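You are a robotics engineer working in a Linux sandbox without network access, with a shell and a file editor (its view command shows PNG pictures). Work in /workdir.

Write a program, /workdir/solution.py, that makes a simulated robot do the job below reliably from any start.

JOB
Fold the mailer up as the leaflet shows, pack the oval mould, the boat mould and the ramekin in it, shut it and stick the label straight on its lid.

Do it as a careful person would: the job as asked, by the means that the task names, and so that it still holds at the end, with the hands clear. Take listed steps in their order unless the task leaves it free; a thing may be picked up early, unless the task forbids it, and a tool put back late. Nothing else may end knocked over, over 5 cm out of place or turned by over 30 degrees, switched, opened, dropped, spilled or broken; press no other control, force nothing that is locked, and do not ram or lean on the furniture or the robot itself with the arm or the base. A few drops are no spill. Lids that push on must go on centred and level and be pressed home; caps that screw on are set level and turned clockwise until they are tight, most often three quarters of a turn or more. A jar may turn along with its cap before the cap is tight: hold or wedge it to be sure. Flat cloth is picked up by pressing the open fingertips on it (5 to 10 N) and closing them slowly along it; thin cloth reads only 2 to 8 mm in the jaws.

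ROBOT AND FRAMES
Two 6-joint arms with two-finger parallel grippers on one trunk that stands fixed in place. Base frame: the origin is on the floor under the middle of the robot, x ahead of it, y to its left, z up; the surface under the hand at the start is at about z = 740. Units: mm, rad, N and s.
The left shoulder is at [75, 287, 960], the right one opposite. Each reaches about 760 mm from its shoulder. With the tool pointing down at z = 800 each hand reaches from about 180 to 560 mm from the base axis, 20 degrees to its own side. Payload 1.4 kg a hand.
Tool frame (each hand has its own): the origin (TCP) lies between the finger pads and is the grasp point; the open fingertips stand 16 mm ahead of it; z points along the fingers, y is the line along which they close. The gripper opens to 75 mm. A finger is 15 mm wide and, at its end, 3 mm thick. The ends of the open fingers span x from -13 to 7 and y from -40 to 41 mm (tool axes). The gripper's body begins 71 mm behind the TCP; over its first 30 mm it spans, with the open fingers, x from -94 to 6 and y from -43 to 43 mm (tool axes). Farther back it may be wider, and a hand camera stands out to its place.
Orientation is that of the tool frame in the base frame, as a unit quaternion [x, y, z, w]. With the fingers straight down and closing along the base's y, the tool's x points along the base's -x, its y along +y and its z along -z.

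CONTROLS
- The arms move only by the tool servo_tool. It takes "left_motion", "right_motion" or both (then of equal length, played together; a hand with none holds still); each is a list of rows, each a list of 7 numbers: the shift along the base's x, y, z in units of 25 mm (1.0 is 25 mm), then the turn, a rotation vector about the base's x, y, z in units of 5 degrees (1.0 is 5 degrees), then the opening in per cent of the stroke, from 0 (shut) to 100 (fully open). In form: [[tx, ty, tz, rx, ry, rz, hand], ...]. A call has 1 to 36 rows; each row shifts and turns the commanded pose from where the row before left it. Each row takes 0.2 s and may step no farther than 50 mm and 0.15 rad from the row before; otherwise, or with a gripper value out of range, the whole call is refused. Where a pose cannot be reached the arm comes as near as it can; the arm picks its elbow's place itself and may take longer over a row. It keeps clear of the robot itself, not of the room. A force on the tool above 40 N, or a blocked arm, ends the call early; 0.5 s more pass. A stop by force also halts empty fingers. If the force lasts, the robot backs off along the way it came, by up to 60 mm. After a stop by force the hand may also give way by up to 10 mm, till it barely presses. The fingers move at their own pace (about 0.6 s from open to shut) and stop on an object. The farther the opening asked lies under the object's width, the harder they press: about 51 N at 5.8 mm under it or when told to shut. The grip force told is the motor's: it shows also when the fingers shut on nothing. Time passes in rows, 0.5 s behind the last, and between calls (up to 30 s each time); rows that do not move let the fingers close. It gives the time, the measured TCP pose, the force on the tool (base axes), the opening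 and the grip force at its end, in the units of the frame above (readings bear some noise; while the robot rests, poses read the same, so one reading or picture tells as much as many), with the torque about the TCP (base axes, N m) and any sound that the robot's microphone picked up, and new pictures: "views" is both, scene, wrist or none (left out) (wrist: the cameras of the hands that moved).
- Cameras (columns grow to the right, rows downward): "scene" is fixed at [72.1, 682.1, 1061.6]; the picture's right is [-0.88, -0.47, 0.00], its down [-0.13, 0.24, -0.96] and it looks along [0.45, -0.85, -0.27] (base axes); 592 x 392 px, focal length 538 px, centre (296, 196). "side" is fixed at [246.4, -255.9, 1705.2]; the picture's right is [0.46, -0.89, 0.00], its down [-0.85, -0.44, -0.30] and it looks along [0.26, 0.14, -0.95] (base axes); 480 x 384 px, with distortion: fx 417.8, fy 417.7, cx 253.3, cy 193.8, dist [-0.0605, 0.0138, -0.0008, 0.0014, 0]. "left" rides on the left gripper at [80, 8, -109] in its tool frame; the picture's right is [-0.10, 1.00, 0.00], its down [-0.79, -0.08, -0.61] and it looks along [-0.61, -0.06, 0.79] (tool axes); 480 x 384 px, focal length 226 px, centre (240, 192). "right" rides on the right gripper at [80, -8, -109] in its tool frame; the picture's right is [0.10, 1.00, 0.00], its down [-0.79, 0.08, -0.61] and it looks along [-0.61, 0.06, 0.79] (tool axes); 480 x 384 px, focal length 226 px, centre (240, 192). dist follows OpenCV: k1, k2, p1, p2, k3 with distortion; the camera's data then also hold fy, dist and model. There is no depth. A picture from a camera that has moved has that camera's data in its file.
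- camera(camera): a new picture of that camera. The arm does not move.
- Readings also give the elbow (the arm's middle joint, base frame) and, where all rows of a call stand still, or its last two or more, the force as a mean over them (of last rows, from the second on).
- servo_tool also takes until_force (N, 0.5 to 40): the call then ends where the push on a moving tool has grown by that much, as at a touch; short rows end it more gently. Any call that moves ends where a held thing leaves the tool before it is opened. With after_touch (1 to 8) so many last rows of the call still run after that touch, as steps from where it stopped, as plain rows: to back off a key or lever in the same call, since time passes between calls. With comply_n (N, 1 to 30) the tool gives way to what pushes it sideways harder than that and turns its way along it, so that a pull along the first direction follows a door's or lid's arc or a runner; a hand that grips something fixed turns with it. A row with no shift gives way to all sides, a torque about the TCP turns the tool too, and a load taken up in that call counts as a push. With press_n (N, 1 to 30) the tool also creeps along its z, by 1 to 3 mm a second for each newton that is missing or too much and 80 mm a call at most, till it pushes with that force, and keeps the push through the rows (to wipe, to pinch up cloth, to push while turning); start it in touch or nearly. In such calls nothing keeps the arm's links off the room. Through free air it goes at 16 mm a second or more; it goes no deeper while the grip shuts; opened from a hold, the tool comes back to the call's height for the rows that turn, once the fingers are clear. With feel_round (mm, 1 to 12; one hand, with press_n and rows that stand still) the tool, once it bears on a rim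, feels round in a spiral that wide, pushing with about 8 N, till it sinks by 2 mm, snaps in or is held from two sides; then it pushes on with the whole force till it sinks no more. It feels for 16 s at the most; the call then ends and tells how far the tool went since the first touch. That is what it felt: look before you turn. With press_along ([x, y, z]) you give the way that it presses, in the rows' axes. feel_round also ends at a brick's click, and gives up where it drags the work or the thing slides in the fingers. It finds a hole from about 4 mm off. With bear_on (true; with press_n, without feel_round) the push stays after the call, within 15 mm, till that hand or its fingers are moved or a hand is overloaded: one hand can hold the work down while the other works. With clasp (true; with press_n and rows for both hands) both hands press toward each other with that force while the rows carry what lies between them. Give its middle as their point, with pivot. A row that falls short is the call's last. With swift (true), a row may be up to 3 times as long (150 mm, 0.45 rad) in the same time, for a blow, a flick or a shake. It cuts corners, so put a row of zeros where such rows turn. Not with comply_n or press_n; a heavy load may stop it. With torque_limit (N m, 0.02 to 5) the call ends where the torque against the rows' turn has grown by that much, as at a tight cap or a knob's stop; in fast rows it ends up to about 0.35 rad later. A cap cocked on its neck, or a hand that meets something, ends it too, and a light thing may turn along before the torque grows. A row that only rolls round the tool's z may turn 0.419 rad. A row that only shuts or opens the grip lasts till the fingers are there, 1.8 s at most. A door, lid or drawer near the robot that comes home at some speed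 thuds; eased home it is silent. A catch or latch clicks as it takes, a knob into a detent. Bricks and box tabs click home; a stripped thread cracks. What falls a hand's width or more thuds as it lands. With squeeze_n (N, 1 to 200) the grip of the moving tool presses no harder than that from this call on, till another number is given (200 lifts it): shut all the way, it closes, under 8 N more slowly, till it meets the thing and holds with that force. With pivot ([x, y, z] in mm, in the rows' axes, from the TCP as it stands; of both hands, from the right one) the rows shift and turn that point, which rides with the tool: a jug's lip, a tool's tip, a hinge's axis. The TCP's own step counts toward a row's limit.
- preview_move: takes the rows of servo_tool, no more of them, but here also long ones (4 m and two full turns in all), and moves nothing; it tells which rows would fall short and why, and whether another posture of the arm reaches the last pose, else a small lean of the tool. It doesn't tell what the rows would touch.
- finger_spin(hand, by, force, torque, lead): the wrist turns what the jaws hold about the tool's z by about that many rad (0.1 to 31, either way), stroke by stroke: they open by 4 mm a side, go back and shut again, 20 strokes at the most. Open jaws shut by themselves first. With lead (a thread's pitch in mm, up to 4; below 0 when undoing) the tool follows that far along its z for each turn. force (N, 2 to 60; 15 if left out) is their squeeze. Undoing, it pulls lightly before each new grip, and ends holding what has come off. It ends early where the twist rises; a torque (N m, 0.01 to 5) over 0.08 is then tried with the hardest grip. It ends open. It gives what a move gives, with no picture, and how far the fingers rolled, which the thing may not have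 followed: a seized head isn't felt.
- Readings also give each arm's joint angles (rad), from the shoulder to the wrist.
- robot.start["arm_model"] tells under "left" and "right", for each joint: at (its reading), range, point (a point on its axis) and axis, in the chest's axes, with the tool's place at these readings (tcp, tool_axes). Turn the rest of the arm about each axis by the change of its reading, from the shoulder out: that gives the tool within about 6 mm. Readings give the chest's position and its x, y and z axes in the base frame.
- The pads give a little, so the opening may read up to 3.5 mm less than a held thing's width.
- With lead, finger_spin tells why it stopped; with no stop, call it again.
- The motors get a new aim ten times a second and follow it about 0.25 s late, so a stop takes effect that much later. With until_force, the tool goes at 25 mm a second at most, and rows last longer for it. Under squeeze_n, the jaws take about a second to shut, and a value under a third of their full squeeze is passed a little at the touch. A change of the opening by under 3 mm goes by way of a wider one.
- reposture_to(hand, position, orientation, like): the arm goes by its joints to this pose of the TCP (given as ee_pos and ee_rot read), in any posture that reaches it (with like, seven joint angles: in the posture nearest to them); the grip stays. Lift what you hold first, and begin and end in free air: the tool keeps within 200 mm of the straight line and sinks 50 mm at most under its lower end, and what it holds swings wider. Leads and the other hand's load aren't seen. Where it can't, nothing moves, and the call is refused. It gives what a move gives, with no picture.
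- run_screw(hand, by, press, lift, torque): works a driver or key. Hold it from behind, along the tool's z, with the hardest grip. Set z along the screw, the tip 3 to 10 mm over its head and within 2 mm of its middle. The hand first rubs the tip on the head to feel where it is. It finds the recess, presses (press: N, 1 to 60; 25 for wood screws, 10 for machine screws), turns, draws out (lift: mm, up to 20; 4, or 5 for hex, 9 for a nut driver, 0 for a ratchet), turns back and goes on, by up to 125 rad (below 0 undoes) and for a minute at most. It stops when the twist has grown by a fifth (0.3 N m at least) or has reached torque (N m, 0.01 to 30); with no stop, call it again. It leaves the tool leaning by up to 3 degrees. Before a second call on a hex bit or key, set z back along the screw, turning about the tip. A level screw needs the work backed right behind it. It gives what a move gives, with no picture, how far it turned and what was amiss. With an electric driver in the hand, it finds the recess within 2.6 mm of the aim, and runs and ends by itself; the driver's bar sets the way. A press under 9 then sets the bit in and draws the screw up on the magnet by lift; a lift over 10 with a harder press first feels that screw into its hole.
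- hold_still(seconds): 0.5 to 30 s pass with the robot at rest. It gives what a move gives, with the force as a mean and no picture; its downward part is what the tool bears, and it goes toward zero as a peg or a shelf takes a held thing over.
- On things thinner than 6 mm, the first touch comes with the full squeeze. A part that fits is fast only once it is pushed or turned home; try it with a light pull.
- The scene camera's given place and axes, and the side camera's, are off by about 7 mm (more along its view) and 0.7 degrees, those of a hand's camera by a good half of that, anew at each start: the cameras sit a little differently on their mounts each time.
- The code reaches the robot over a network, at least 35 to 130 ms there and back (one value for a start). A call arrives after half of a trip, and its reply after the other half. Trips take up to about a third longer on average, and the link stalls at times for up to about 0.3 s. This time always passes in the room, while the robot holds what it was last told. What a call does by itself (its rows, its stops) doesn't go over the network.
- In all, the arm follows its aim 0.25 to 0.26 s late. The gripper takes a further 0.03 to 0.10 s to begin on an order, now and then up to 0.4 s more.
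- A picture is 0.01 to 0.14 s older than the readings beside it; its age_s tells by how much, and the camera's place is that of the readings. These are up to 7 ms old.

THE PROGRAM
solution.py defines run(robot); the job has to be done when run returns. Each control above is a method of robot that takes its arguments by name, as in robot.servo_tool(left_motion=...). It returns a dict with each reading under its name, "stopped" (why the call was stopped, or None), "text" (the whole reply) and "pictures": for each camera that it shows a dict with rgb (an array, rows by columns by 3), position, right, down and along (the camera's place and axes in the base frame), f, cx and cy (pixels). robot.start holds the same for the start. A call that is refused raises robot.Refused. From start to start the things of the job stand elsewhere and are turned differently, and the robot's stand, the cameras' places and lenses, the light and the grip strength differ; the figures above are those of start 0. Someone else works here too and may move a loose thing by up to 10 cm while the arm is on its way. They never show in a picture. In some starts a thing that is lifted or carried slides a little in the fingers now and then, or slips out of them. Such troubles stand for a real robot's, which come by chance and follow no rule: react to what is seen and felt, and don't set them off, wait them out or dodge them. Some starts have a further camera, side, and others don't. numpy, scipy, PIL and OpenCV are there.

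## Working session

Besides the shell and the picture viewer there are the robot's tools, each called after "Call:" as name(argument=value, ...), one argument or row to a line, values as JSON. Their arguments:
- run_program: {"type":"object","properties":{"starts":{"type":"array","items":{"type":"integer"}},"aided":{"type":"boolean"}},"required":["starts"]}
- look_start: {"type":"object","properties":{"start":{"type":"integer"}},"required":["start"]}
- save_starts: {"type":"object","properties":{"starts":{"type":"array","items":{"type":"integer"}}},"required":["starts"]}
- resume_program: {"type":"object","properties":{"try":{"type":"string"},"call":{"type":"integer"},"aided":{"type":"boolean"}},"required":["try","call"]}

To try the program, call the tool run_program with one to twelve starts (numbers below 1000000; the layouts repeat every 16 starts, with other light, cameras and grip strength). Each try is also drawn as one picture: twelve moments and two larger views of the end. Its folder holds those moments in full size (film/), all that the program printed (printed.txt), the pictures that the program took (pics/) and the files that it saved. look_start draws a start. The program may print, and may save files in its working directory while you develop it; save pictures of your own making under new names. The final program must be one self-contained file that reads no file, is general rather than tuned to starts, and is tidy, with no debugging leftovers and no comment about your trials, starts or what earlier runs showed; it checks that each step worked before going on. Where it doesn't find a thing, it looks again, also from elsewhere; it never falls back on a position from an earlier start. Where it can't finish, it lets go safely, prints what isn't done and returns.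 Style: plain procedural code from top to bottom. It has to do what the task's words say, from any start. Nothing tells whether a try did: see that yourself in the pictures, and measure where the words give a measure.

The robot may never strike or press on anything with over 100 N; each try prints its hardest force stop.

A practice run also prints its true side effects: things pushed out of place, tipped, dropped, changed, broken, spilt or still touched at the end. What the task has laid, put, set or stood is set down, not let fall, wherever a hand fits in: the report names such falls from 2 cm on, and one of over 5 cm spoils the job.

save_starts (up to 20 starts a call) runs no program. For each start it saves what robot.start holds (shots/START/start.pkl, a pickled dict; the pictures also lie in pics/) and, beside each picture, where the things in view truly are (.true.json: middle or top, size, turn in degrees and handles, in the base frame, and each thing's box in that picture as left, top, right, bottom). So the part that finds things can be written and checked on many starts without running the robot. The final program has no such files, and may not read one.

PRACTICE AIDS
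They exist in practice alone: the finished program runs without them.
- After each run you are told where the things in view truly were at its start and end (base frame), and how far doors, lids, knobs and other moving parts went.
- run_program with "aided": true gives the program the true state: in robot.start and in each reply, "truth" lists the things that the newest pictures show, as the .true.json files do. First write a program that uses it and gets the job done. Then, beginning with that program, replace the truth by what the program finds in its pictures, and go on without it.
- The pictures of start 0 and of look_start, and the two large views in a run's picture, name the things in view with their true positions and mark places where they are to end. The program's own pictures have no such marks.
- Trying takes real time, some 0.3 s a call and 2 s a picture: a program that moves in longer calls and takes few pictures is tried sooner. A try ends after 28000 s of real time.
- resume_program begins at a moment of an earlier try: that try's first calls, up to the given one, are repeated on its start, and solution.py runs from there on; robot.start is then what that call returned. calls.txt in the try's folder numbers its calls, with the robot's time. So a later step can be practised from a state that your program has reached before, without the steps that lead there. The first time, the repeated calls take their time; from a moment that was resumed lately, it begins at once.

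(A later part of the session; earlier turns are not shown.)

```bash
cd /workdir && cat kin.py vis.py cal.py
```

```text
import numpy as np
from scipy.spatial.transform import Rotation as Rot
SIDE={'left':1,'right':-1}
LO=np.array([-2.583,-1.535,0.035,-1.535,0.035,-2.059]); HI=np.array([3.019,2.059,3.054,1.535,3.106,2.059])
Q0=np.array([0,0,np.pi/2,0,np.pi/2,0])
def rotv(v):
    a=np.sqrt(v[0]*v[0]+v[1]*v[1]+v[2]*v[2])
    if a<1e-12: return np.eye(3)
    x,y,z=v[0]/a,v[1]/a,v[2]/a; K=np.array([[0,-z,y],[z,0,-x],[-y,x,0]])
    return np.eye(3)+np.sin(a)*K+(1-np.cos(a))*K@K
def logr(R): return Rot.from_matrix(R).as_rotvec()
def pose(R,p):
    T=np.eye(4);T[:3,:3]=R;T[:3,3]=p;return T
def inv(T): return pose(T[:3,:3].T,-T[:3,:3].T@T[:3,3])
def fk(h,q):
    s=SIDE[h]
    P=np.array([[60,0,919.],[80,0,960],[80,0,1224],[325,0,1284],[399,0,1284],[434.3,0,1284]])+[0,300*s,0]
    A=np.array([[0,0,-s],[0,1,0],[0,1,0],[0,1,0],[0,0,s],[-s,0,0.]])
    R=np.eye(3);t=np.zeros(3);Pw=[];Aw=[]
    for j in range(6):
        Pw.append(R@P[j]+t);Aw.append(R@A[j])
        r=rotv(A[j]*(q[j]-Q0[j])); t=t+R@(P[j]-r@P[j]); R=R@r
    T=pose(R@np.array([[0,0,1],[0,1,0],[-1,0,0.]]),R@np.array([565.3,300*s,1240])+t)
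    return T,np.array(Pw),np.array(Aw)
def jac(T,P,A): return np.vstack([np.cross(A,T[:3,3]-P).T,A.T])
def ik(h,Tg,q=None,n=60):
    q=np.array([0.5,0.5,1.2,1.0,1.57,0.]) if q is None else np.array(q,float)
    W=np.array([1,1,1,200,200,200.])
    for i in range(n):
        T,P,A=fk(h,q); e=np.r_[Tg[:3,3]-T[:3,3],logr(Tg[:3,:3]@T[:3,:3].T)]*W
        if np.abs(e).max()<0.02: break
        J=jac(T,P,A)*W[:,None]
        d=np.linalg.solve(J.T@J+100*np.eye(6),J.T@e); d*=min(1,0.4/np.abs(d).max())
        q=np.clip(q+d,LO,HI)
    return q,np.linalg.norm(e)
def six(r,h): return np.delete(np.array(r[h+'_joint angles']),2)
def readpose(r,h): return pose(Rot.from_quat(r[h+'_ee_rot']).as_matrix(),r[h+'_ee_pos'])
def campose(c): return pose(np.column_stack([c['right'],c['down'],c['along']]),c['position'])
import numpy as np, cv2
from kin import *
from scipy.ndimage import map_coordinates
THICK=3.0
def _half():
    wing=[(111+44*t-21.8*t*(1-t),77+48*t+21.8*t*(1-t)) for t in np.linspace(0,1,6)]
    return dict(
     outer=('base',88.2,[(-53,88.2),(-53,146.3),(-48.9,146.3),(48.9,146.3),(53,146.3),(53,88.2)],(2,5)),
     top=('outer',146.3,[(-48.9,146.3),(-48.9,153.1),(48.9,153.1),(48.9,146.3)],(1,3)),
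     inner=('top',153.1,[(-48.7,153.1),(-45.8,209),(45.8,209),(48.7,153.1)],(3,)),
     fear=('front',84.8,[(-106.7,84.8),(-105.4,106.5),(-91.2,131.4),(-58,131.4),(-54.5,127),(-54,84.8)],(5,)),
     bear=('back',84.8,[(54,84.8),(54.5,127),(58,131.4),(91.2,131.4),(105.4,106.5),(106.7,84.8)],(5,)),
     wing=('lid',77,wing+[(184.8,125),(201.3,77)],(7,)))
def build():
    corner=[(237.2+22.8*np.sin(t),49.3+22.8*np.cos(t)) for t in np.linspace(0,np.pi/2,5)]
    notch=[(-108.5+12*np.cos(t),12*np.sin(t)) for t in np.linspace(-np.pi/2,np.pi/2,7)]
    P={'base':(None,None,None,[(-51.5,-88.2),(-51.5,88.2),(51.5,88.2),(51.5,-88.2)],(0,1,2,3)),
       'front':('base',(-51.5,0),(0,1,0),[(-51.5,84.8),(-51.5,-84.8),(-108.5,-84.8),*notch,(-108.5,84.8)],(0,1,10)),
       'back':('base',(51.5,0),(0,-1,0),[(51.5,-84.8),(51.5,84.8),(109.1,84.8),(109.1,-84.8)],(0,1,2,3)),
       'lid':('back',(109.1,0),(0,-1,0),[(109.1,-77),(109.1,77),(210,77),(210,-77)],(0,1,2,3)),
       'flap':('lid',(210,0),(0,-1,0),[(210,-72.1),(210,72.1),*corner,*[(x,-y) for x,y in corner[::-1]]],(0,))}
    for tag,s in (('L',1),('R',-1)):
        for n,(par,y,poly,creases) in _half().items():
            P[n+tag]=(par+tag if par in('outer','top') else par,(0,s*y),(s,0,0),[(a,s*b) for a,b in poly],creases)
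    return P
PANELS=build(); NAMES=list(PANELS); IDX={n:i for i,n in enumerate(NAMES)}
POLY=[np.array(PANELS[n][3],float) for n in NAMES]
def frames(ang):
    F=[]
    for n,(par,pt,ax,_,_) in PANELS.items():
        if par is None: F.append(np.eye(4)); continue
        R=rotv(np.array(ax)*np.radians(ang.get(n,0.))); c=np.array([*pt,THICK/2])
        F.append(F[IDX[par]]@pose(R,c-R@c))
    return np.array(F)
def samples(gap=5.0):
    out=[]
    def add(i,poly,creases,sign):
        poly=np.array(poly,float); nxt=np.roll(poly,-1,0); area=np.sum(poly[:,0]*nxt[:,1]-poly[:,1]*nxt[:,0])
        for k,(a,b) in enumerate(zip(poly,nxt)):
            L=np.linalg.norm(b-a); n=max(1,int(L/gap)); d=(b-a)/L; nrm=np.array([d[1],-d[0]])*np.sign(area)*sign
            for t in (np.arange(n)+1)/(n+1): out.append([i,*(a+(b-a)*t),*nrm,k in creases])
    for i,n in enumerate(NAMES): add(i,POLY[i],PANELS[n][4],1)
    for s in (1,-1): add(0,[(-10.6,78.8*s),(10.6,78.8*s),(10.6,83.3*s),(-10.6,83.3*s)],(),-1)
    return np.array(out)
SAMP=samples()
MASKS=[]
for poly in POLY:
    m=np.zeros((800,800),np.uint8); cv2.fillPoly(m,[np.int32(np.round((poly+400)*16))],1,shift=4); MASKS.append(m)
MASKS=np.array(MASKS)
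FOC,CEN=225.7,np.array([239.5,191.5])
def proj(C,P):
    Q=(P-C[:3,3])@C[:3,:3]; return Q[...,:2]/np.maximum(Q[...,2:],1)*FOC+CEN
def rays(C,u): return np.c_[(u-CEN)/FOC,np.ones(len(u))]@C[:3,:3].T
def cast(F,o,d):
    """distance along rays d from o to each panel's mid-plane (inf where it misses)"""
    out=np.full((len(F),len(d)),np.inf)
    for i,T in enumerate(F):
        oo=(o-T[:3,3])@T[:3,:3]; dd=d@T[:3,:3]; t=(THICK/2-oo[2])/np.where(np.abs(dd[:,2])<1e-9,1e-9,dd[:,2])
        p=np.clip(np.round(oo[:2]+dd[:,:2]*t[:,None])+400,0,799).astype(int)
        out[i]=np.where((t>0)&(MASKS[i,p[:,1],p[:,0]]>0),t,np.inf)
    return out
def hand_hulls(w):
    f=np.array([[6,0,17],[6,3,17],[-6,0,17],[-6,3,17],[6,26,-62],[6,0,-62],[-70,0,-62],[-70,22,-62],[-50,12,-33]],float)+[0,w/2,0]
    box=lambda x0,x1,y,z0,z1: np.array([[x,b,z] for x in (x0,x1) for b in(-y,y) for z in (z0,z1)],float)
    return [f,f*[1,-1,1],box(-94,6,max(46,w/2+26),-68,-56),box(-94,6,48,-100,-62),box(-76,-12,32,-230,-100)]
def draw_hulls(mask,C,hulls,val=1):
    for H in hulls:
        Q=(H-C[:3,3])@C[:3,:3]
        near=Q[:,2]<8
        if near.all(): continue
        if near.any():
            a=Q[~near][:,None];b=Q[near][None]; t=(a[...,2]-8)/(a[...,2]-b[...,2]); Q=np.r_[Q[~near],(a+(b-a)*t[...,None]).reshape(-1,3)]
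        u=np.clip(Q[:,:2]/Q[:,2:]*FOC+CEN,-3e4,3e4)
        cv2.fillConvexPoly(mask,cv2.convexHull(np.int32(u)),val)
def edge_points(F,C):
    """model edge samples that show against something that is not card"""
    i=SAMP[:,0].astype(int); T=F[i]; o=C[:3,3]
    up=np.einsum('ij,ij->i',o-T[:,:3,3],T[:,:3,2])>THICK/2
    loc=np.c_[SAMP[:,1:3],up*THICK]; P=np.einsum('ijk,ik->ij',T[:,:3,:3],loc)+T[:,:3,3]
    N=np.einsum('ijk,ik->ij',T[:,:3,:2],SAMP[:,3:5]); u=proj(C,P); t=proj(C,P+np.cross(T[:,:3,2],N))-u
    t/=np.linalg.norm(t,axis=1)[:,None]+1e-9; n=np.c_[-t[:,1],t[:,0]]; across=((proj(C,P+N)-u)*n).sum(1); n*=np.sign(across)[:,None]
    depth=(P-o)@C[:3,2]
    hit=cast(F,o,rays(C,u)); hit[i,np.arange(len(i))]=np.inf
    seen=(hit.min(0)>depth-8)&(depth>15)&(np.abs(across)*depth/FOC>0.12)
    behind=cast(F,o,rays(C,u+n*(1.5+2.5*FOC/np.maximum(depth,15))[:,None])).min(0)
    slot=np.arange(len(i))>=len(i)-10
    return i,loc,u,n,seen,np.isfinite(behind)&~slot,depth
def find_edges(f,u,n,reach):
    s=np.arange(-reach-1.5,reach+1.51,0.5); Q=u[:,None]+n[:,None]*s[None,:,None]
    V=map_coordinates(f,[Q[...,1],Q[...,0]],order=1,mode='nearest'); G=V[:,:-4]-V[:,4:]; k=G.argmax(1); g=G.max(1)
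    w=np.maximum(G-0.6*g[:,None],0)*(np.abs(np.arange(G.shape[1])-k[:,None])<4)
    return (w*s[2:-2]).sum(1)/(w.sum(1)+1e-9),g
def cardness(rgb):
    a=cv2.GaussianBlur(rgb.astype(np.float32),(0,0),0.7); return a[...,0]-0.7*a[...,1]
def rob(r,c): return np.sign(r)*c*np.sqrt(np.log1p((r/c)**2))
def solve(f,x,n=3,eps=1e-3):
    for _ in range(n):
        r=f(x); J=np.array([(f(x+eps*e)-r)/eps for e in np.eye(len(x))]).T
        x=x-np.linalg.solve(J.T@J+1e-9*np.eye(len(x)),J.T@r)
    return x
from core import *
from vis import *
MOUNT={'left':pose(rotv([-0.496,-0.5479,1.6017]),[80.12,7.89,-108.47]),'right':pose(rotv([-0.5337,-0.4839,1.4153]),[79.84,-7.92,-109.5])}
FINGER=np.array([[5,26.6,-61],[5,21.3,-42],[5,12.2,-22],[5,6,-3],[5.5,2.9,16],[5.5,0.1,16],[-3.5,-0.2,16],[-10.7,-1.1,5],[-45.8,1.2,-33]])
FLAT=frames({})
def nudge(T,x): return T@pose(rotv(np.radians(x[:3])),x[3:6])
def planar(x,y,a): return pose(rotv([0,0,np.radians(a)]),[x,y,TABLE])
def heading(B): return np.degrees(np.arctan2(B[1,0],B[0,0]))
def arm_hulls(h):
    T,P,A=fk(h,joints(h)); cube=np.array([[a,b,c] for a in(-1,1) for b in(-1,1) for c in(-1,1)],float)
    out=[at(T,H) for H in hand_hulls(S['r'][h+'_width'])]+[at(T,np.r_[cube*16+[88,0,-118],cube*6+[-20,0,-118]])]
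    return out+[np.r_[P[2]+cube*38,P[3]+cube*38],np.r_[P[3]+cube*35,P[4]+cube*35,P[4]*1.9-P[5]*0.9+cube*30]]
def view_of(h,pic):
    M=S[h].get('mount',MOUNT[h]); C=true_pose(h)@M
    own=np.zeros((384,480),np.uint8); draw_hulls(own,M,hand_hulls(S['r'][h+'_width']))
    mask=cv2.dilate(own,np.ones((9,9) if 'mount' in S[h] else (25,25))); mask[:4]=mask[-4:]=1; mask[:,:4]=mask[:,-4:]=1
    other=np.zeros_like(own); draw_hulls(other,C,arm_hulls(OTHER[h])); mask|=cv2.dilate(other,np.ones((9,9)))
    return dict(h=h,rgb=pic['rgb'],f=cardness(pic['rgb']),mask=mask,q=S[h]['q']+sag(h,S[h]['q']),C=C,width=S['r'][h+'_width'])
def look(robot,h):
    for _ in range(5):
        before=six(S['r'],h); take(robot.hold_still(seconds=0.5))
        if np.abs(six(S['r'],h)-before).max()<0.006: break
    r=robot.camera(camera=h); return view_of(h,r['pictures'][h])
def balanced(rgb):
    """a hand camera's picture with its colour cast taken off, judged by the grey of the gripper"""
    a=cv2.GaussianBlur(rgb.astype(np.float32),(0,0),0.8)+3
    grey=np.median(a[345:380,170:310].reshape(-1,3),0); return a*(grey.mean()/grey*[0.98,0.98,1.04])**0.7
def chroma(rgb):
    a=balanced(rgb); total=a.sum(2); return (a[...,0]-a[...,1])/total,(a[...,1]-a[...,2])/total,total
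def colours(rgb):
    """where a picture shows card, and where the green table"""
    rg,gb,total=chroma(rgb)
    return (rg>0.04)&(gb>0.035)&(gb<rg*2.2)&(total>70),(rg<-0.04)&(gb>0)
def fit_mount(h,views):
    t=np.concatenate([k+(np.arange(n)+1)/(n+1) for k,n in enumerate([4,4,4,5,3,3,3,5])]); k=t.astype(int)
    D=FINGER[k+1]-FINGER[k]; P=FINGER[k]+D*(t-k)[:,None]+[0,37.45,0]
    P=np.r_[P,P*[1,-1,1]]; D=np.r_[D,-D*[1,-1,1]]; M=MOUNT[h]
    d=proj(M,P+D*0.01)-proj(M,P); n=np.c_[-d[:,1],d[:,0]]/np.linalg.norm(d,axis=1)[:,None]
    fs=[cv2.GaussianBlur(v['rgb'].astype(np.float32),(0,0),0.6)@np.float32([0.7,1,-0.7]) for v in views if v['width']>73]
    g=np.arange(-11,11.1,1.); ts=np.stack(np.meshgrid(g,g,g[::2]),-1).reshape(-1,3)
    Q=((P-M[:3,3])@M[:3,:3])[None]-ts[:,None]; U=Q[...,:2]/Q[...,2:]*FOC+CEN; score=0
    for f in fs:
        f=np.log(np.maximum(cv2.GaussianBlur(f,(0,0),0.8),0)+10); s=lambda U:map_coordinates(f,[U[...,1],U[...,0]],order=1)
        score=score+np.clip(s(U+2*n)-s(U-2*n),0,0.5).sum(1)
    x=np.r_[0,0,0,ts[score.argmax()]]
    for reach in (4,3,2,2,2):
        u=proj(nudge(M,x),P); found=[find_edges(-f,u,n,reach) for f in fs]
        off=np.array([o for o,_ in found]); w=np.array([g>12 for _,g in found])/np.sqrt(1+(off/(reach/4))**2)/np.sqrt(len(fs))
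        x=solve(lambda x:np.r_[((((proj(nudge(M,x),P)-u)*n).sum(1)-off)*w).ravel(),x*[2,2,2,.2,.2,.2]],x,1)
    return nudge(M,x)
def blank_distance():
    m=MASKS.max(0); m=cv2.morphologyEx(m,cv2.MORPH_CLOSE,np.ones((5,5)))
    return cv2.distanceTransform(1-m,cv2.DIST_L2,5)-cv2.distanceTransform(m,cv2.DIST_L2,5)
BLANK=blank_distance()
def blank_gap(p): return map_coordinates(BLANK,[p[...,1]+400,p[...,0]+400],order=1,mode='nearest')
def on_plane(C,u,z):
    d=rays(C,u); return C[:3,3]+d*((z-C[2,3])/np.minimum(d[:,2],-0.05))[:,None]
def card_contour(v):
    """pixels where the largest patch of card borders on the green table, and pixels within that patch"""
    card,green=colours(v['rgb']); card=cv2.morphologyEx(np.uint8(card&(v['mask']==0)),cv2.MORPH_OPEN,np.ones((5,5)))
    n,lab,stats,_=cv2.connectedComponentsWithStats(card)
    if n<2 or stats[1:,4].max()<1500: return None
    card=np.uint8(np.isin(lab,1+np.flatnonzero(stats[1:,4]>0.15*stats[1:,4].max())))
    edge=(card>cv2.erode(card,np.ones((3,3))))&(cv2.dilate(np.uint8(green),np.ones((7,7)))>0)&(cv2.dilate(v['mask'],np.ones((5,5)))==0)
    pick=lambda m,n:np.argwhere(m)[:,::-1][::max(1,int(m.sum())//n)].astype(float)
    return pick(edge,150),pick(card>0,60)
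def find_blank(v):
    """the flat blank's pose, searched for over the whole table"""
    found=card_contour(v)
    if found is None or len(found[0])<40: return None
    edge,inside=found; E=on_plane(v['C'],edge,TABLE+THICK)[:,:2]; I=on_plane(v['C'],inside,TABLE+THICK)[:,:2]
    g=np.stack(np.meshgrid(np.arange(200,600,12.),np.arange(-300,230,12.)),-1).reshape(-1,1,2); best=[]
    for a in np.arange(-60,61,6.):
        R=planar(0,0,a)[:2,:2]; cost=np.minimum(np.abs(blank_gap((E[::2]-g)@R)),25).mean(1)+np.clip(blank_gap((I-g)@R),0,25).mean(1)
        best.append((cost.min(),*g[cost.argmin(),0],a))
    fits=[rough_fit(v,planar(*b[1:]),edge) for b in sorted(best)[:4]]
    cost,C=min(fits,key=lambda f:f[0])
    return C if cost<1.5 else None
def rough_fit(v,B,edge,scales=(12,8,6,4,3,2,2)):
    C=inv(B)@v['C']; x=np.zeros(6)
    def gaps(x):
        Cx=nudge(C,x); P=on_plane(Cx,edge,THICK); return blank_gap(P)*FOC/np.linalg.norm(P-Cx[:3,3],axis=1)
    for c in scales:
        for _ in range(2):
            w=1/np.sqrt(1+(gaps(x)/c)**2); x=solve(lambda x:np.r_[gaps(x)*w,x*np.repeat([0.5,0.06],3)*c],x,1,0.05)
    return np.median(np.abs(gaps(x))),nudge(C,x)
def match_edges(v,F,C,reach):
    i,loc,u,n,seen,oncard,_=edge_points(F,C); k=np.clip(np.int32(u),0,[479,383])
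    ok=np.flatnonzero(seen&~oncard&(v['mask'][k[:,1],k[:,0]]==0))
    off,g=find_edges(v['f'],u[ok],n[ok],reach); good=g>6; k=ok[good]
    return i[k],loc[k],u[k]+n[k]*off[good,None],n[k],len(ok)
def edge_gaps(F,C,m):
    T=F[m[0]]; return ((proj(C,np.einsum('ijk,ik->ij',T[:,:3,:3],m[1])+T[:,:3,3])-m[2])*m[3]).sum(1)
def fine_fit(v,C):
    for reach in (5,4,3,2,2):
        m=match_edges(v,FLAT,C,reach); w=1/np.sqrt(1+(edge_gaps(FLAT,C,m)/(reach/4))**2)
        C=nudge(C,solve(lambda x:np.r_[edge_gaps(FLAT,nudge(C,x),m)*w,x*0.1],np.zeros(6),1))
    good=np.abs(edge_gaps(FLAT,C,m))<0.8
    return C,tuple(a[good] for a in m[:4]),good.sum()/max(m[4],1)
def fit_arms(views,B):
    """joint offsets, camera leans and the blank's pose that explain all views together"""
    def unpack(x): return {h:(np.radians(x[3+12*k:9+12*k]),nudge(S[h]['mount'],x[9+12*k:15+12*k])) for k,h in enumerate(HANDS)},planar(*x[:3])
    def cost(x,pixels):
        arms,B=unpack(x); out=[]
        for v in views:
            off,M=arms[v['h']]; T=fk(v['h'],v['q']+off)[0]; C=inv(B)@T@M
            if pixels: out.append(edge_gaps(FLAT,C,v['match'])*3/np.sqrt(len(v['match'][0])))
            out.append(np.r_[at(inv(C),[0,0,0])-at(inv(v['seen']),[0,0,0]),logr(C[:3,:3].T@v['seen'][:3,:3])*150]*(0.15 if pixels else 0.5))
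            out.append((T[:3,3]-fk(v['h'],v['q'])[0][:3,3])/25)
        return np.concatenate(out+[x[3:]/np.tile([2,4,4,5,3,4,.3,.3,.3,.6,.6,.6],2)])
    x=np.r_[B[0,3],B[1,3],heading(B),np.zeros(24)]
    x=solve(lambda x:cost(x,True),solve(lambda x:cost(x,False),x,3),2)
    arms,B=unpack(x)
    for v in views: v['rms']=np.sqrt(np.mean(edge_gaps(FLAT,inv(B)@fk(v['h'],v['q']+arms[v['h']][0])[0]@arms[v['h']][1],v['match'])**2))
    return arms,B
def gaze(h,az,tilt,roll,target,dist):
    """tool pose whose camera has the target in the free part of its picture"""
    T=tool(az,tilt,roll,[0,0,0]); C=T@MOUNT[h]; d=C[:3,:3]@[0,-0.36,0.93]
    return shifted(T,np.array(target)-d*dist-C[:3,3])
def rest(h): return tool(-20*SIDE[h],15,0,[330,230*SIDE[h],930])
def measure_blank(v,B=None):
    C=None
    if B is not None:
        found=card_contour(v)
        if found is not None and len(found[0])>30:
            cost,C=rough_fit(v,B,found[0]); C=C if cost<1.5 else None
    C=find_blank(v) if C is None else C
    if C is None: return False
    v['seen'],v['match'],share=fine_fit(v,C); v['share']=share
    return share>0.45 and len(v['match'][0])>50
def flatten(B): return planar(B[0,3],B[1,3],heading(B))
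def calibrate(robot):
    views=[]; every=[]
    for x,y,z,tilt in ((275,200,1000,-2),(400,210,990,16),(330,120,960,10)):
        if views and y<150: break
        play(robot,{h:track(h,[tool(-8*SIDE[h],tilt,0,[x,SIDE[h]*y-40,z])],grip=75,step=40,still=2) for h in HANDS})
        for h in HANDS:
            v=look(robot,h); every.append(v)
            if measure_blank(v): views.append(v)
    if not views: raise RuntimeError('the mailer is not to be seen')
    for h in HANDS: S[h]['mount']=fit_mount(h,[v for v in every if v['h']==h])
    arms,B=fit_arms(views,flatten(views[0]['C']@inv(views[0]['seen'])))
    for h in HANDS: S[h]['off']=arms[h][0]; S[h]['aim']=true_pose(h)
    for h in HANDS:
        s=SIDE[h]; az=np.degrees(np.arctan2(B[1,3]-300*s,B[0,3]-60)); o=OTHER[h]
        for k,(da,tilt,roll,y,dist) in enumerate([(0,30,0,30,260),(-25,40,-65,60,230),(-20,20,20,70,240),(25,25,50,0,250)]):
            T=gaze(h,az+da*s,tilt,roll*s,at(B,[20,y*s,0]),dist)
            T=shifted(T,[0,0,max(0,TABLE+75-at(T,TIP)[2])])
            if ik(h,T,joints(h))[1]>3: print('skip',h,k); continue
            tracks={h:track(h,[T],step=40,rstep=0.13,still=2)}
            if k==0: tracks[o]=track(o,[shifted(rest(o),[0,-60*s+B[1,3]/2,0])],step=40,rstep=0.13)
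            play(robot,tracks); v=look(robot,h); every.append(v)
            if measure_blank(v,B): views.append(v)
    for h in HANDS: S[h]['mount']=fit_mount(h,[v for v in every if v['h']==h])
    arms,B=fit_arms(views,B)
    for h in HANDS: S[h]['off'],S[h]['mount']=arms[h]; S[h]['aim']=true_pose(h)
    S['box']=B
    for v in every: v['C']=fk(v['h'],v['q']+S[v['h']]['off'])[0]@S[v['h']]['mount']
    S['views']=every
    print('cal',len(every),[(v['h'][0],len(v['match'][0]),round(float(v['share']),2),round(float(v['rms']),1)) for v in views],B[:2,3].round(1),round(heading(B),1),*[np.degrees(S[h]['off']).round(1) for h in HANDS])
```

```bash
cd /workdir && cat find.py room.py dry.py edit.py devlog.py
```

```text
from cal import *
MOULDS={'oval':(40.5,27,19),'boat':(41,17,17),'ramekin':(26,26,22)}
CELL=3.0
GRID=np.stack(np.meshgrid(np.arange(130,860,CELL),np.arange(-680,560,CELL),indexing='ij'),-1)
def tinted(v):
    if 'grey' not in v:
        rg,gb,total=chroma(v['rgb']); green=(rg<-0.035)&(gb>0.015)
        v.update(grey=np.clip((0.075-gb-0.5*np.abs(rg))/0.065,0,1),green=green,light=total/np.median(total[green] if green.any() else total))
    return v
def from_above(v,image,z,outside=0):
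    P=np.dstack([GRID,np.full(GRID.shape[:2],z)]); u=proj(v['C'],P).astype(np.float32)
    return cv2.remap(np.where(v['mask']>0,outside,image).astype(np.float32),u[...,0],u[...,1],cv2.INTER_LINEAR,borderValue=outside)
def on_grid(image,p): return map_coordinates(image,np.moveaxis((p[...,:2]-GRID[0,0])/CELL,-1,0),order=1,mode='nearest')
def find_table(views):
    """the frame of the table's front right corner"""
    front=[]; right=[]
    for v in map(tinted,views):
        top=cv2.morphologyEx(np.float32(v['green']),cv2.MORPH_OPEN,np.ones((5,5))); soft=cv2.GaussianBlur(top,(0,0),2)
        rim=(top>cv2.erode(top,np.ones((3,3))))&(cv2.dilate(v['mask'],np.ones((7,7)))==0)&(cv2.dilate(v['grey'],np.ones((7,7)))>0.5)
        u=np.argwhere(rim)[:,::-1]; n=np.c_[cv2.Sobel(soft,-1,1,0)[rim],cv2.Sobel(soft,-1,0,1)[rim]]; n/=np.linalg.norm(n,axis=1)[:,None]+1e-6
        p=on_plane(v['C'],u,TABLE); d=on_plane(v['C'],u+np.c_[-n[:,1],n[:,0]],TABLE)-p; d/=np.linalg.norm(d,axis=1)[:,None]+1e-6
        low=on_plane(v['C'],u,TABLE-25); near=np.linalg.norm(p-v['C'][:3,3],axis=1)<650
        front.append(np.where(low[:,:1]>p[:,:1],low,p)[near&(d[:,1]<-0.9),:2]); right.append(p[near&(d[:,0]>0.9)&(p[:,1]<-250),:2])
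    front=np.concatenate(front); right=np.concatenate(right)
    if len(front)<100 or len(right)<30: return None
    def peak(x):
        g=np.arange(x.min(),x.max()+1); votes=np.exp(-((x[:,None]-g)/3)**2).sum(0); return votes.max(),g[votes.argmax()]
    (_,x),a=max((peak(front[::3]@planar(0,0,a)[:2,0]),a) for a in np.arange(-5,5.1,0.25))
    R=planar(0,0,a)[:2,:2]
    return planar(*R@[x,peak(right@R[:,1])[1]],a)
def bare_map(views,B):
    """for each place the distance from anything but bare table and the flat blank"""
    votes=total=0
    for v in map(tinted,views):
        d=np.linalg.norm(GRID-v['C'][:2,3],axis=-1); weight=from_above(v,np.ones_like(v['grey']),TABLE)/(1+(d/(v['C'][2,3]-TABLE))**2)**3
        votes=votes+weight*from_above(v,v['green'],TABLE); total=total+weight
    card=blank_gap((GRID-B[:2,3])@B[:2,:2])<8
    bare=cv2.morphologyEx(np.uint8((votes>0.5*total)&(total>1e-3)|card),cv2.MORPH_CLOSE,cv2.getStructuringElement(cv2.MORPH_ELLIPSE,(11,11)))
    return cv2.distanceTransform(bare,cv2.DIST_L2,5)*CELL
def mould_points(name):
    """the rim, and the ramekin's foot; a tin's outside mirrors the table and does not show"""
    a,b,h=MOULDS[name]; t=np.linspace(0,2*np.pi,72,endpoint=False); rim=np.c_[a*np.cos(t),b*np.sin(t),h+0*t]
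    return np.r_[rim,rim*[0.93,0.93,0]] if name=='ramekin' else rim
def fit_mould(v,name,B,reaches=(7,5,3,2,2)):
    """match a mould's outline to the picture; gives its pose and the share of the outline that fits"""
    t=np.linspace(0,2*np.pi,48,endpoint=False); n=np.c_[np.cos(t),np.sin(t)]; M=mould_points(name); C=v['C']
    moved=lambda x:B@pose(rotv([0,0,np.radians(x[2])]),[x[0],x[1],0]); x=np.zeros(4)
    for reach in reaches:
        P=M[(proj(C,at(moved(x),M))@n.T).argmax(0)]; u=proj(C,at(moved(x),P))+n*(0.7+x[3]); k=np.clip(np.int32(u),0,[479,383])
        off,g=find_edges(v['grey'],u,n,reach); ok=(g>0.25)&(v['mask'][k[:,1],k[:,0]]==0)
        gaps=lambda x:((proj(C,at(moved(x),P))-u)*n).sum(1)+0.7+x[3]-off
        w=ok/np.sqrt(1+(gaps(x)/(reach/3))**2); x=solve(lambda x:np.r_[gaps(x)*w,x*[0.03,0.03,0.02,6]],x,1,0.01)
    inside=map_coordinates(v['grey'],(u-n*3).T[::-1],order=1,mode='nearest')
    return moved(x),np.mean(ok*inside*np.exp(-(gaps(x)*np.linalg.norm(B[:3,3]-C[:3,3])/FOC/1.6)**2))
def find_mould(v,name,near=None,most=130):
    """the place in this view that looks most like the mould, and how well it does"""
    a,b,h=MOULDS[name]; grey=from_above(tinted(v),v['grey'],TABLE+h-3,0.4); g=np.stack(np.meshgrid(*[np.arange(-18,19)*CELL]*2,indexing='ij'),-1)
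    turns=np.arange(-90,90,15) if a>b else [0]; scores=[]
    for t in turns:
        p=g@planar(0,0,t)[:2,:2]; oval=lambda d:np.hypot(p[...,0]/(a+d),p[...,1]/(b+d))<1; ring=oval(11)&~oval(4)
        scores.append(cv2.filter2D(grey,-1,np.float32(oval(-2)/oval(-2).sum()-ring/ring.sum())))
    x,y=np.moveaxis((GRID-S['table'][:2,3])@S['table'][:2,:2],-1,0); ours=(x>5)&(y>10)&((y<800)|(S['bare']>10))&((x<390)|(y>650))
    if 'label' in S: ours&=np.abs((GRID-S['label'][:2,3])@S['label'][:2,:2]-[40,0]).max(-1)>68
    for other,B in S['moulds'].items(): ours&=(np.linalg.norm(GRID-B[:2,3],axis=-1)>35)|(other==name)
    score=np.max(scores,0)*ours*(np.linalg.norm(GRID-near[:2],axis=-1)<most if near is not None else 1); found=[(0,None)]
    for _ in range(5):
        i=np.unravel_index(score.argmax(),score.shape)
        if score[i]<0.45: break
        B=planar(*GRID[i],turns[np.argmax([s[i] for s in scores])]); B,share=fit_mould(v,name,B); score[np.linalg.norm(GRID-GRID[i],axis=-1)<25]=0
        light=np.median(map_coordinates(v['light'],proj(v['C'],at(B,mould_points(name)[:72]*[0.7,0.7,1])).T[::-1],order=1,mode='nearest'))
        found.append((share*on_grid(ours*1.,B[None,:2,3])[0]*(1 if (light<1.15)==(name=='boat') else 0.8),B))
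    return max(found,key=lambda f:f[0])
def find_label(v,z=TABLE+75):
    """the label on its feeder: a white oblong on dark blue"""
    rg,gb,total=chroma(v['rgb']); light=tinted(v)['light']; blue=(gb<-0.005)&(light<1.3)
    white=np.uint8(from_above(v,(light>1.6)&(v['grey']>0.5),z)>0.5); blue=from_above(v,blue,z); best=(0,None)
    for c in cv2.findContours(cv2.morphologyEx(cv2.morphologyEx(white,cv2.MORPH_CLOSE,np.ones((5,5))),cv2.MORPH_OPEN,np.ones((7,7))),cv2.RETR_LIST,cv2.CHAIN_APPROX_NONE)[0]:
        (j,i),size,a=cv2.minAreaRect(c); size=(np.array(size)+1)*CELL
        if np.abs(np.sort(size)-[52,76]).max()>14: continue
        B=planar(*GRID[0,0]+np.array([i,j])*CELL,(180-a-90*(size[1]>size[0]))%180-90); B[2,3]=z
        share=on_grid(blue,at(B,[[x,y,0] for x in(5,20,35,50) for y in(-38,38)]+[[52,y,0] for y in(-20,0,20)])).mean()
        best=max(best,(share,B),key=lambda b:b[0])
    return fit_label(v,best[1]) if best[0]>0.5 else None
def label_outline():
    t=np.linspace(-0.85,0.85,12); o=np.ones(12)
    return np.r_[np.c_[38*t,26*o],np.c_[38*t,-26*o],np.c_[38*o,26*t],np.c_[-38*o,26*t]],np.repeat([[0,1],[0,-1],[1,0],[-1,0]],12,0)
def fit_label(v,B,reaches=(5,4,2,2),least=0.6):
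    P,N=[np.c_[a,np.zeros(48)] for a in label_outline()]; C=v['C']; f=v['rgb'][...,2].astype(np.float32)
    moved=lambda x:B@pose(rotv([0,0,np.radians(x[2])]),[x[0],x[1],x[3]]); x=np.zeros(4)
    for reach in reaches:
        u=proj(C,at(moved(x),P)); t=proj(C,at(moved(x),P+np.cross([0,0,1],N)))-u; n=np.c_[-t[:,1],t[:,0]]/np.linalg.norm(t,axis=1)[:,None]
        n*=np.sign(((proj(C,at(moved(x),P+N))-u)*n).sum(1))[:,None]; off,g=find_edges(f,u,n,reach); k=np.clip(np.int32(u),0,[479,383]); ok=(g>15)&(v['mask'][k[:,1],k[:,0]]==0)
        gaps=lambda x:((proj(C,at(moved(x),P))-u)*n).sum(1)+0.35-off
        w=ok/np.sqrt(1+(gaps(x)/(reach/3))**2); x=solve(lambda x:np.r_[gaps(x)*w,x*[0.03,0.03,0.03,0.3]],x,1,0.01)
    return moved(x) if np.mean(ok&(np.abs(gaps(x))<1))>least else None
from find import *
def box_gap(p,centre,half):
    d=np.abs(p-centre)-half; return np.linalg.norm(np.maximum(d,0),axis=-1)+np.minimum(d.max(-1),0)
def balls(h,q,w):
    """centres and radii of balls that stand for the arm; the first six are the fingers' ends"""
    T,P,A=fk(h,q); both=lambda p:[[x,s*y,z,r] for x,y,z,r in p for s in(1,-1)]
    hand=np.array(both([(1,w/2+1,14,3),(-6,w/2+2,-3,9),(-6,w/2+5,-22,12),(-24,w/2+3,-22,11),(-45,w/2+10,-45,16),(-82,w/2+14,-56,14),(-6,w/2+14,-52,14)])+both([(x,34,z,14) for x in(-82,-44,-6) for z in(-74,-90)])
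        +[[88,8*SIDE[h],-118,23],[45,4*SIDE[h],-118,8],[-44,0,-135,32],[-44,0,-175,32]]+S[h].get('load',[]))
    arm=[P[4],P[4]+A[4]*40,P[3]+A[3]*12,P[3]-A[3]*12,*[P[3]+(P[2]-P[3])*t for t in(0.25,0.5,0.75,1)]]
    return np.r_[at(T,hand[:,:3]),arm],np.r_[hand[:,3],[38]*len(arm)]
def room_gap(h,q,w,spare=0,parts=False):
    """the arm's least distance from all that stands about; the first balls may be spared the table"""
    c,r=balls(h,q,w); p=at(inv(S['table']),c); gaps=dict(stand=box_gap(c,[0,0,821],[165,435,39])-r,wall=p[:,1]+15-r,table=(box_gap(p,[500,500,-15],[500,500,15])-r)[spare:])
    gaps['leaflet']=np.maximum((398+0.45*p[:,2]-p[:,0])*0.9,p[:,1]-634)-r; gaps['neighbour']=np.max([803-p[:,1],on_grid(S['bare'],c)-5,p[:,2]-30],0)-r
    for name,B in S.get('moulds',{}).items():
        a,b,height=MOULDS[name][:3]
        if name!=S.get('wanted'): gaps[name]=box_gap(at(inv(B),c),0,[a-12,b-12,height-12])-12-r
    if S.get('standing'): p=at(inv(S['box']),c); gaps['box']=box_gap(p,[0,0,30],[55,90,31])-r
    if S.get('standing') and not S['ang'].get('lid'): gaps['lid']=box_gap(p,[54,0,135],[10,125,78])-r
    if 'label' in S: p=at(inv(S['label']),c); gaps['feeder']=np.minimum(box_gap(p,[45,0,-38],[59,60,38]),box_gap(p,0,[41,29,3]))-r
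    return {k:round(float(g.min())) for k,g in gaps.items()} if parts else min(g.min() for g in gaps.values())
def arms_gap(h,q,w,other):
    c,r=balls(h,q,w); return (np.linalg.norm(c[:,None]-other[0],axis=-1)-r[:,None]-other[1]).min()-25
def reach(h,T,seed=None):
    """joint angles for a pose with some travel to spare, or None"""
    for q in ([seed] if seed is not None else [])+[[0.3,0.4,1.0,0.7,1.57,j] for j in(0,1.4,-1.4)]:
        q,e=ik(h,T,q,30)
        if e<0.5:
            read=q-S[h]['off']; return q if np.all((read>LO+0.04)&(read<HI-0.04)) and q[2]>0.42 else None
def margin(h,poses,w):
    least=1e3; q=None
    for T in poses:
        q=reach(h,T,q)
        if q is None: return -1e3
        least=min(least,room_gap(h,q,w,6))
    return least
def between(h,q0,q1):
    n=int(max(np.abs(q1-q0).max()/0.13,np.linalg.norm((fk(h,q0)[0]-fk(h,q1)[0])[:3,3])/35))+1
    return [q0+(q1-q0)*k/n for k in range(1,n+1)]
DETOURS=sorted(([x,y,z] for x in(0,-50,50,-110,110) for y in(0,-60,60,-130,130) for z in(0,25,60,110,170)),key=np.linalg.norm)
def swing(h,T,grip=None):
    """rows that lead to a pose by turning all joints evenly, with the least detour that keeps the arm clear"""
    w=S[h]['grip'] if grip is None else grip; q0=ik(h,S[h]['aim'],joints(h))[0]; q1=reach(h,T,q0); q1=ik(h,T,q0)[0] if q1 is None else q1
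    other=balls(OTHER[h],joints(OTHER[h]),S[OTHER[h]]['grip']); gap=lambda q:min(room_gap(h,q,w),arms_gap(h,q,w,other))
    ends=[(q,gap(q)-3) for q in(q0,q1)]; middle=(q0+q1)/2; best=(-1e9,None)
    for d in DETOURS:
        via=np.clip(ik(h,shifted(fk(h,middle)[0],d),middle,6)[0],LO+0.1,HI-0.1); way=between(h,q0,via)+between(h,via,q1); least=1e9
        for q in way:
            least=min(least,gap(q)-min(18,*[g+20*np.abs(q-end).max() for end,g in ends]))
            if least<best[0]: break
        best=max(best,(least,way),key=lambda b:b[0])
        if least>0: break
    print('swing',h,d,round(best[0]),[round(g) for _,g in ends])
    return [(fk(h,q)[0],w,np.zeros(3)) for q in best[1]+[q1]]
def travel(robot,h,T,grip=None):
    r=play(robot,{h:swing(h,T,grip)})
    if S[h].get('unsure') and tip(h)[2]>TABLE+110 and not S[h].get('load'): fresh(robot,h); r=go(robot,h,T)
    return r
import sys,pickle,builtins,time,traceback,types
import chain,core,dev,room,begin,seen,pack,label,lid,steps,pre,ops,cal,find
from chain import *
MODS=[sys.modules[n] for n in 'chain core room begin seen pack label lid steps pre ops cal find'.split()]; REP={}
def put(name,f):
    for m in MODS: setattr(m,name,f)
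def who():
    f=sys._getframe(2)
    while f.f_code.co_name in('go','run_keys','travel','both','press','push','settle','fplay','carry'): f=f.f_back
    return f.f_code.co_name
def note(k,v): k=(who(),k); REP[k]=min(REP.get(k,1e9),round(v))
def fplay(robot,tracks,*a,**k):
    n=max(map(len,tracks.values())); q={h:joints(h) for h in HANDS}; w={h:S[h]['grip'] for h in HANDS}
    for i in [*range(0,n,2),n-1]:
        for h,t in tracks.items():
            T,w[h],F=t[min(i,len(t)-1)]; q[h],e=ik(h,T,q[h]); read=q[h]-S[h]['off']; over=np.maximum(read-HI,LO-read).max()
            if e>2: note(h[0]+' reach',-e)
            if over>0.01: note(h[0]+' limit',-np.degrees(over))
            for name,g in room_gap(h,q[h],w[h],6,True).items():
                if g<6 and name not in('box','lid'): note(h[0]+' '+name,g)
                if g<-5 and name=='feeder' and 'V' in sys.argv[0]+__import__('os').environ.get('V',''): out(who(),at(inv(S['box'])@T,TIP).round(),g,S['label'][:3,3].round(),round(heading(S['label'])),S['table'][:2,3].round())
        g=arms_gap(L,q[L],w[L],balls(R,q[R],w[R]))
        if g<0: note('arms',g)
    for h,t in tracks.items():
        S[h].update(q=q[h]-S[h]['off']-sag(h,q[h]),aim=t[-1][0],grip=t[-1][1],F=t[-1][2]); S['r'][h+'_width']=max(t[-1][1],2.5)
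    S['heard']=['click']; return S['r']
def fjaw(robot,h,w): S[h]['grip']=w; S['r'][h+'_width']=max(w,2.5); S['heard']=['click']; return w,0
put('play',fplay); put('jaw',fjaw); put('settle',lambda *a:None); put('look',lambda r,h:{}); put('P',lambda *a:None); put('W',lambda:''); put('A',lambda *a:''); put('mark',lambda n:None)
put('sight_box',lambda v:(1,S['box'],S['ang'],None)); put('audit',lambda *a:None); put('fold_seen',lambda v,f,n:S['ang'][n]); put('tinted',lambda v:v); put('keep',lambda *a:None)
put('find_mould',lambda v,n,*a:(1,S['moulds'][n])); put('fit_mould',lambda v,n,B,*a:(B,1)); put('find_label',lambda v:S['label']); put('fit_label',lambda v,B,*a:B if a else None); put('measure_blank',lambda v,B:v.update(C=B,seen=np.eye(4)) or True)
dev.R[0]=types.SimpleNamespace(known={},n=0); out=sys.stdout.write; out=lambda *a:sys.stdout.write(" ".join(map(str,a))+"\n"); put('print',lambda *a,**k:None)
for s in sys.argv[1:]:
    S.clear(); S.update(pickle.load(open(f'/workdir/pics/S{s.rstrip("f")}.pkl','rb'))); REP.clear(); t0=time.time(); S['ang']={}; S['wanted']=None
    if s[-1]=='f': S['table'][0,3]=354; S['box'][0,3]=440
    choose_places(); edge=S['table'][0,3]; y=S['work'][1,3]
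    S['r']={h+k:75 for h in HANDS for k in('_width','_grip_force','_ft_force')}
    for h in HANDS: S[h].update(q=reach(h,rest(h))-S[h]['off'],grip=75,F=np.zeros(3),aim=rest(h))
    try:
        for h in HANDS: travel(None,h,rest(h))
        clear_way(None)
        for step in STEPS[1:]: step(None)
        for h in HANDS: travel(None,h,rest(h))
    except Exception: out(traceback.format_exc()[-500:])
    out('==',s,round(edge),round(y),round(time.time()-t0),'; '.join(f'{a}:{b} {v}' for (a,b),v in REP.items()))
def sub(f,a,b):
    s=open(f).read(); assert s.count(a)==1,(f,a,s.count(a)); open(f,'w').write(s.replace(a,b))
def block(f,first,nxt,new):
    s=open(f).read(); i=s.index(first); j=s.index(nxt,i+1) if nxt else len(s); open(f,'w').write(s[:i]+new+s[j:])
import pickle, copy
class Proxy:
    def __init__(s,robot,state=None):
        s._r=robot; s.start=robot.start; s.Refused=robot.Refused; s._f=open('log.pkl','wb'); s.n=0; s.known={}; s.tag=''; s.last=robot.start
        s._dump('start',{},robot.start)
    def _dump(s,name,kw,r):
        s.known.update({a['name']:a for a in r.get('truth') or []})
        pickle.dump(dict(n=s.n,name=name,kw=kw,r=r,tag=s.tag),s._f); s._f.flush()
    def __getattr__(s,name):
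        f=getattr(s._r,name)
        def call(**kw):
            r=f(**kw); s.n+=1; s._dump(name,kw,r); s.last=r; return r
        return call
def load(path):
    out=[]
    with open(path+'/log.pkl','rb') as f:
        while True:
            try: out.append(pickle.load(f))
            except EOFError: return out
```

```bash
cd /workdir && awk '/MARK flap/{f=1} f' runs/098_start18/out.txt | grep -v 'swing\|creep\|File\|\^\^\|^    \|NOTE\|NEAR' | sed 's/ @\[.*//' | cut -c1-170 | tail -32; for d in runs/098_*; do grep -h ' table' $d/out.txt; done
```

```text
575 MARK flap
577 at [ 92.2  23.5 137.7] [ 17.5  23.4 137.6] 74.7 flap=58.5 lid=-4.4 back~84.2 Lwing=93.4 Rwing=92.9 [-4.8 91.5 56.3] lid=-4
578 on [ 48.6  25.9 137. ] [-25.7  25.7 144.9] 74.8 flap=58.4 lid=1.0 back~84.2 Lwing=93.4 Rwing=92.9 [-5.  92.6 55.2] lid=1
579 tip [ 21.4  24.  137.4] [ 28.8  27.4 134.6] N 1.5 lag 5.8 lid=14
580 tip [ 21.4  24.  137.4] [ 25.6  28.6 133.6] N 2.1 lag 2.4 
581 tip [ -2.8  24.  123.3] [  4.5  28.1 124.1] N 2.3 lag 6.0 lid=33
582 tip [ -2.8  24.  123.3] [  1.7  28.  122.7] N 3.0 lag 3.0 lid=36
583 tip [ -2.8  24.  123.3] [ -2.1  27.3 121.7] N 3.4 lag -0.6 lid=39
583 3.286950513734284 [ -2.1  27.3 121.7] [-73.1  26.8 145.5] 74.8 flap=58.3 lid=39.1 back~84.2 Lwing=93.4 Rwing=92.9 [-5.8 93.1 53.7] 
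584 [ -2.8  24.  123.3] [-12.3  25.1 118.7] [-57.8  25.4 135.4] 48.5 flap=58.3 lid=45.6 back~84.2 Lwing=93.4 Rwing=92.9 [-5.8 93.1 53.7] lid=46
585 [ -2.8  24.  123.3] [-11.1  27.1 117. ] [-58.5  26.9 124.1] 48.0 flap=58.6 lid=46.6 back~84.2 Lwing=93.4 Rwing=92.9 [-5.8 93.1 53.7] 
586 [ -2.1  24.  120.3] [-15.   27.8 111.5] [-60.9  27.7 110.9] 45.9 flap=66.8 lid=51.7 back~84.2 Lwing=93.4 Rwing=92.9 [-5.8 93.1 53.7] flap=67 lid=52
587 [ -2.1  24.  116.3] [-16.1  27.3 105.3] [-58.6  27.8  96.7] 43.4 flap=82.5 lid=56.2 back~84.2 Lwing=93.4 Rwing=92.9 [-5.8 93.1 53.7] flap=82 lid=56
588 [ -1.8  24.  110.4] [-20.1  28.4  94.4] [-60.2  29.4  80.7] 42.4 flap=84.9 lid=65.2 back~84.2 Lwing=93.4 Rwing=92.9 [-5.8 93.1 53.7] flap=85 lid=65
589 [ -2.8  24.  104.6] [-24.9  28.9  81. ] [-60.3  30.3  64.5] 39.1 flap=83.1 lid=76.9 back~84.2 Lwing=93.4 Rwing=92.9 [-5.4 93.  53.8] flap=83 lid=77
590 [-8.6 24.  96.4] [-30.   23.4  78.8] [-60.   24.9  58.7] 36.1 flap=81.8 lid=79.4 back~84.2 Lwing=93.4 Rwing=92.9 [-5.4 93.  53.8] front=91 lid=79
591 [-13.7  24.   89. ] [-17.6  32.4  73.4] [-45.1  33.   48.1] 37.4 flap=67.0 lid=84.1 back~84.2 Lwing=93.4 Rwing=92.9 [-19.3 116.7   9.4] flap=67 lid=84
592 [-13.5  24.   81. ] [-28.   25.7  70.6] [-65.2  26.8  56.5] 39.8 flap=52.1 lid=85.9 back~84.2 Lwing=93.4 Rwing~92.9 [-19.4 116.5   9.2] flap=52 lid=86
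593 [-15.1  24.   70.2] [-27.6  23.   69.2] [-81.   23.8  63.4] 53.7 flap=42.7 lid=86.5 back~84.2 Lwing=93.4 Rwing~92.9 [-19.3 116.7   9. ] flap=43
594 [-16.  24.  57.] [-10.8  15.7  67.2] [-70.8  16.5  60.8] 60.4 flap=40.6 lid=86.6 back~84.2 Lwing=93.4 Rwing~92.9 [-19.3 116.7   9. ] flap=41
595 [] [-12.2 128.  169.5] [-51.8 128.3 162.8] 40.1 flap=45.8 lid~86.6 back~84.2 Lwing=93.3 Rwing=92.8 [-19.2 117.    8.8] flap=46
601 obs right 0.52 moved [20.2 -6.1] 2.6 err [-2.  -2.7] 0.0  lid=70 flap=-60 wingL=-25 wingR=90 back=65 bearR~81
602 Traceback (most recent call last):
RuntimeError: the lid is not shut

602 MARK end
602 END real 1523 cpu 68 sim 1086.1
34 table [ 256.6 -430.9] first [361.7   0. ]
34 table [ 294.1 -491.5] first [390.   0.]
34 table [ 240.9 -537.2] first [372.2 -15. ]
34 table [ 314.2 -482.3] first [390.   34.5]
34 table [ 289.4 -580.3] first [390. -15.]
34 table [ 197.2 -483.9] first [312.9  36.8]
```

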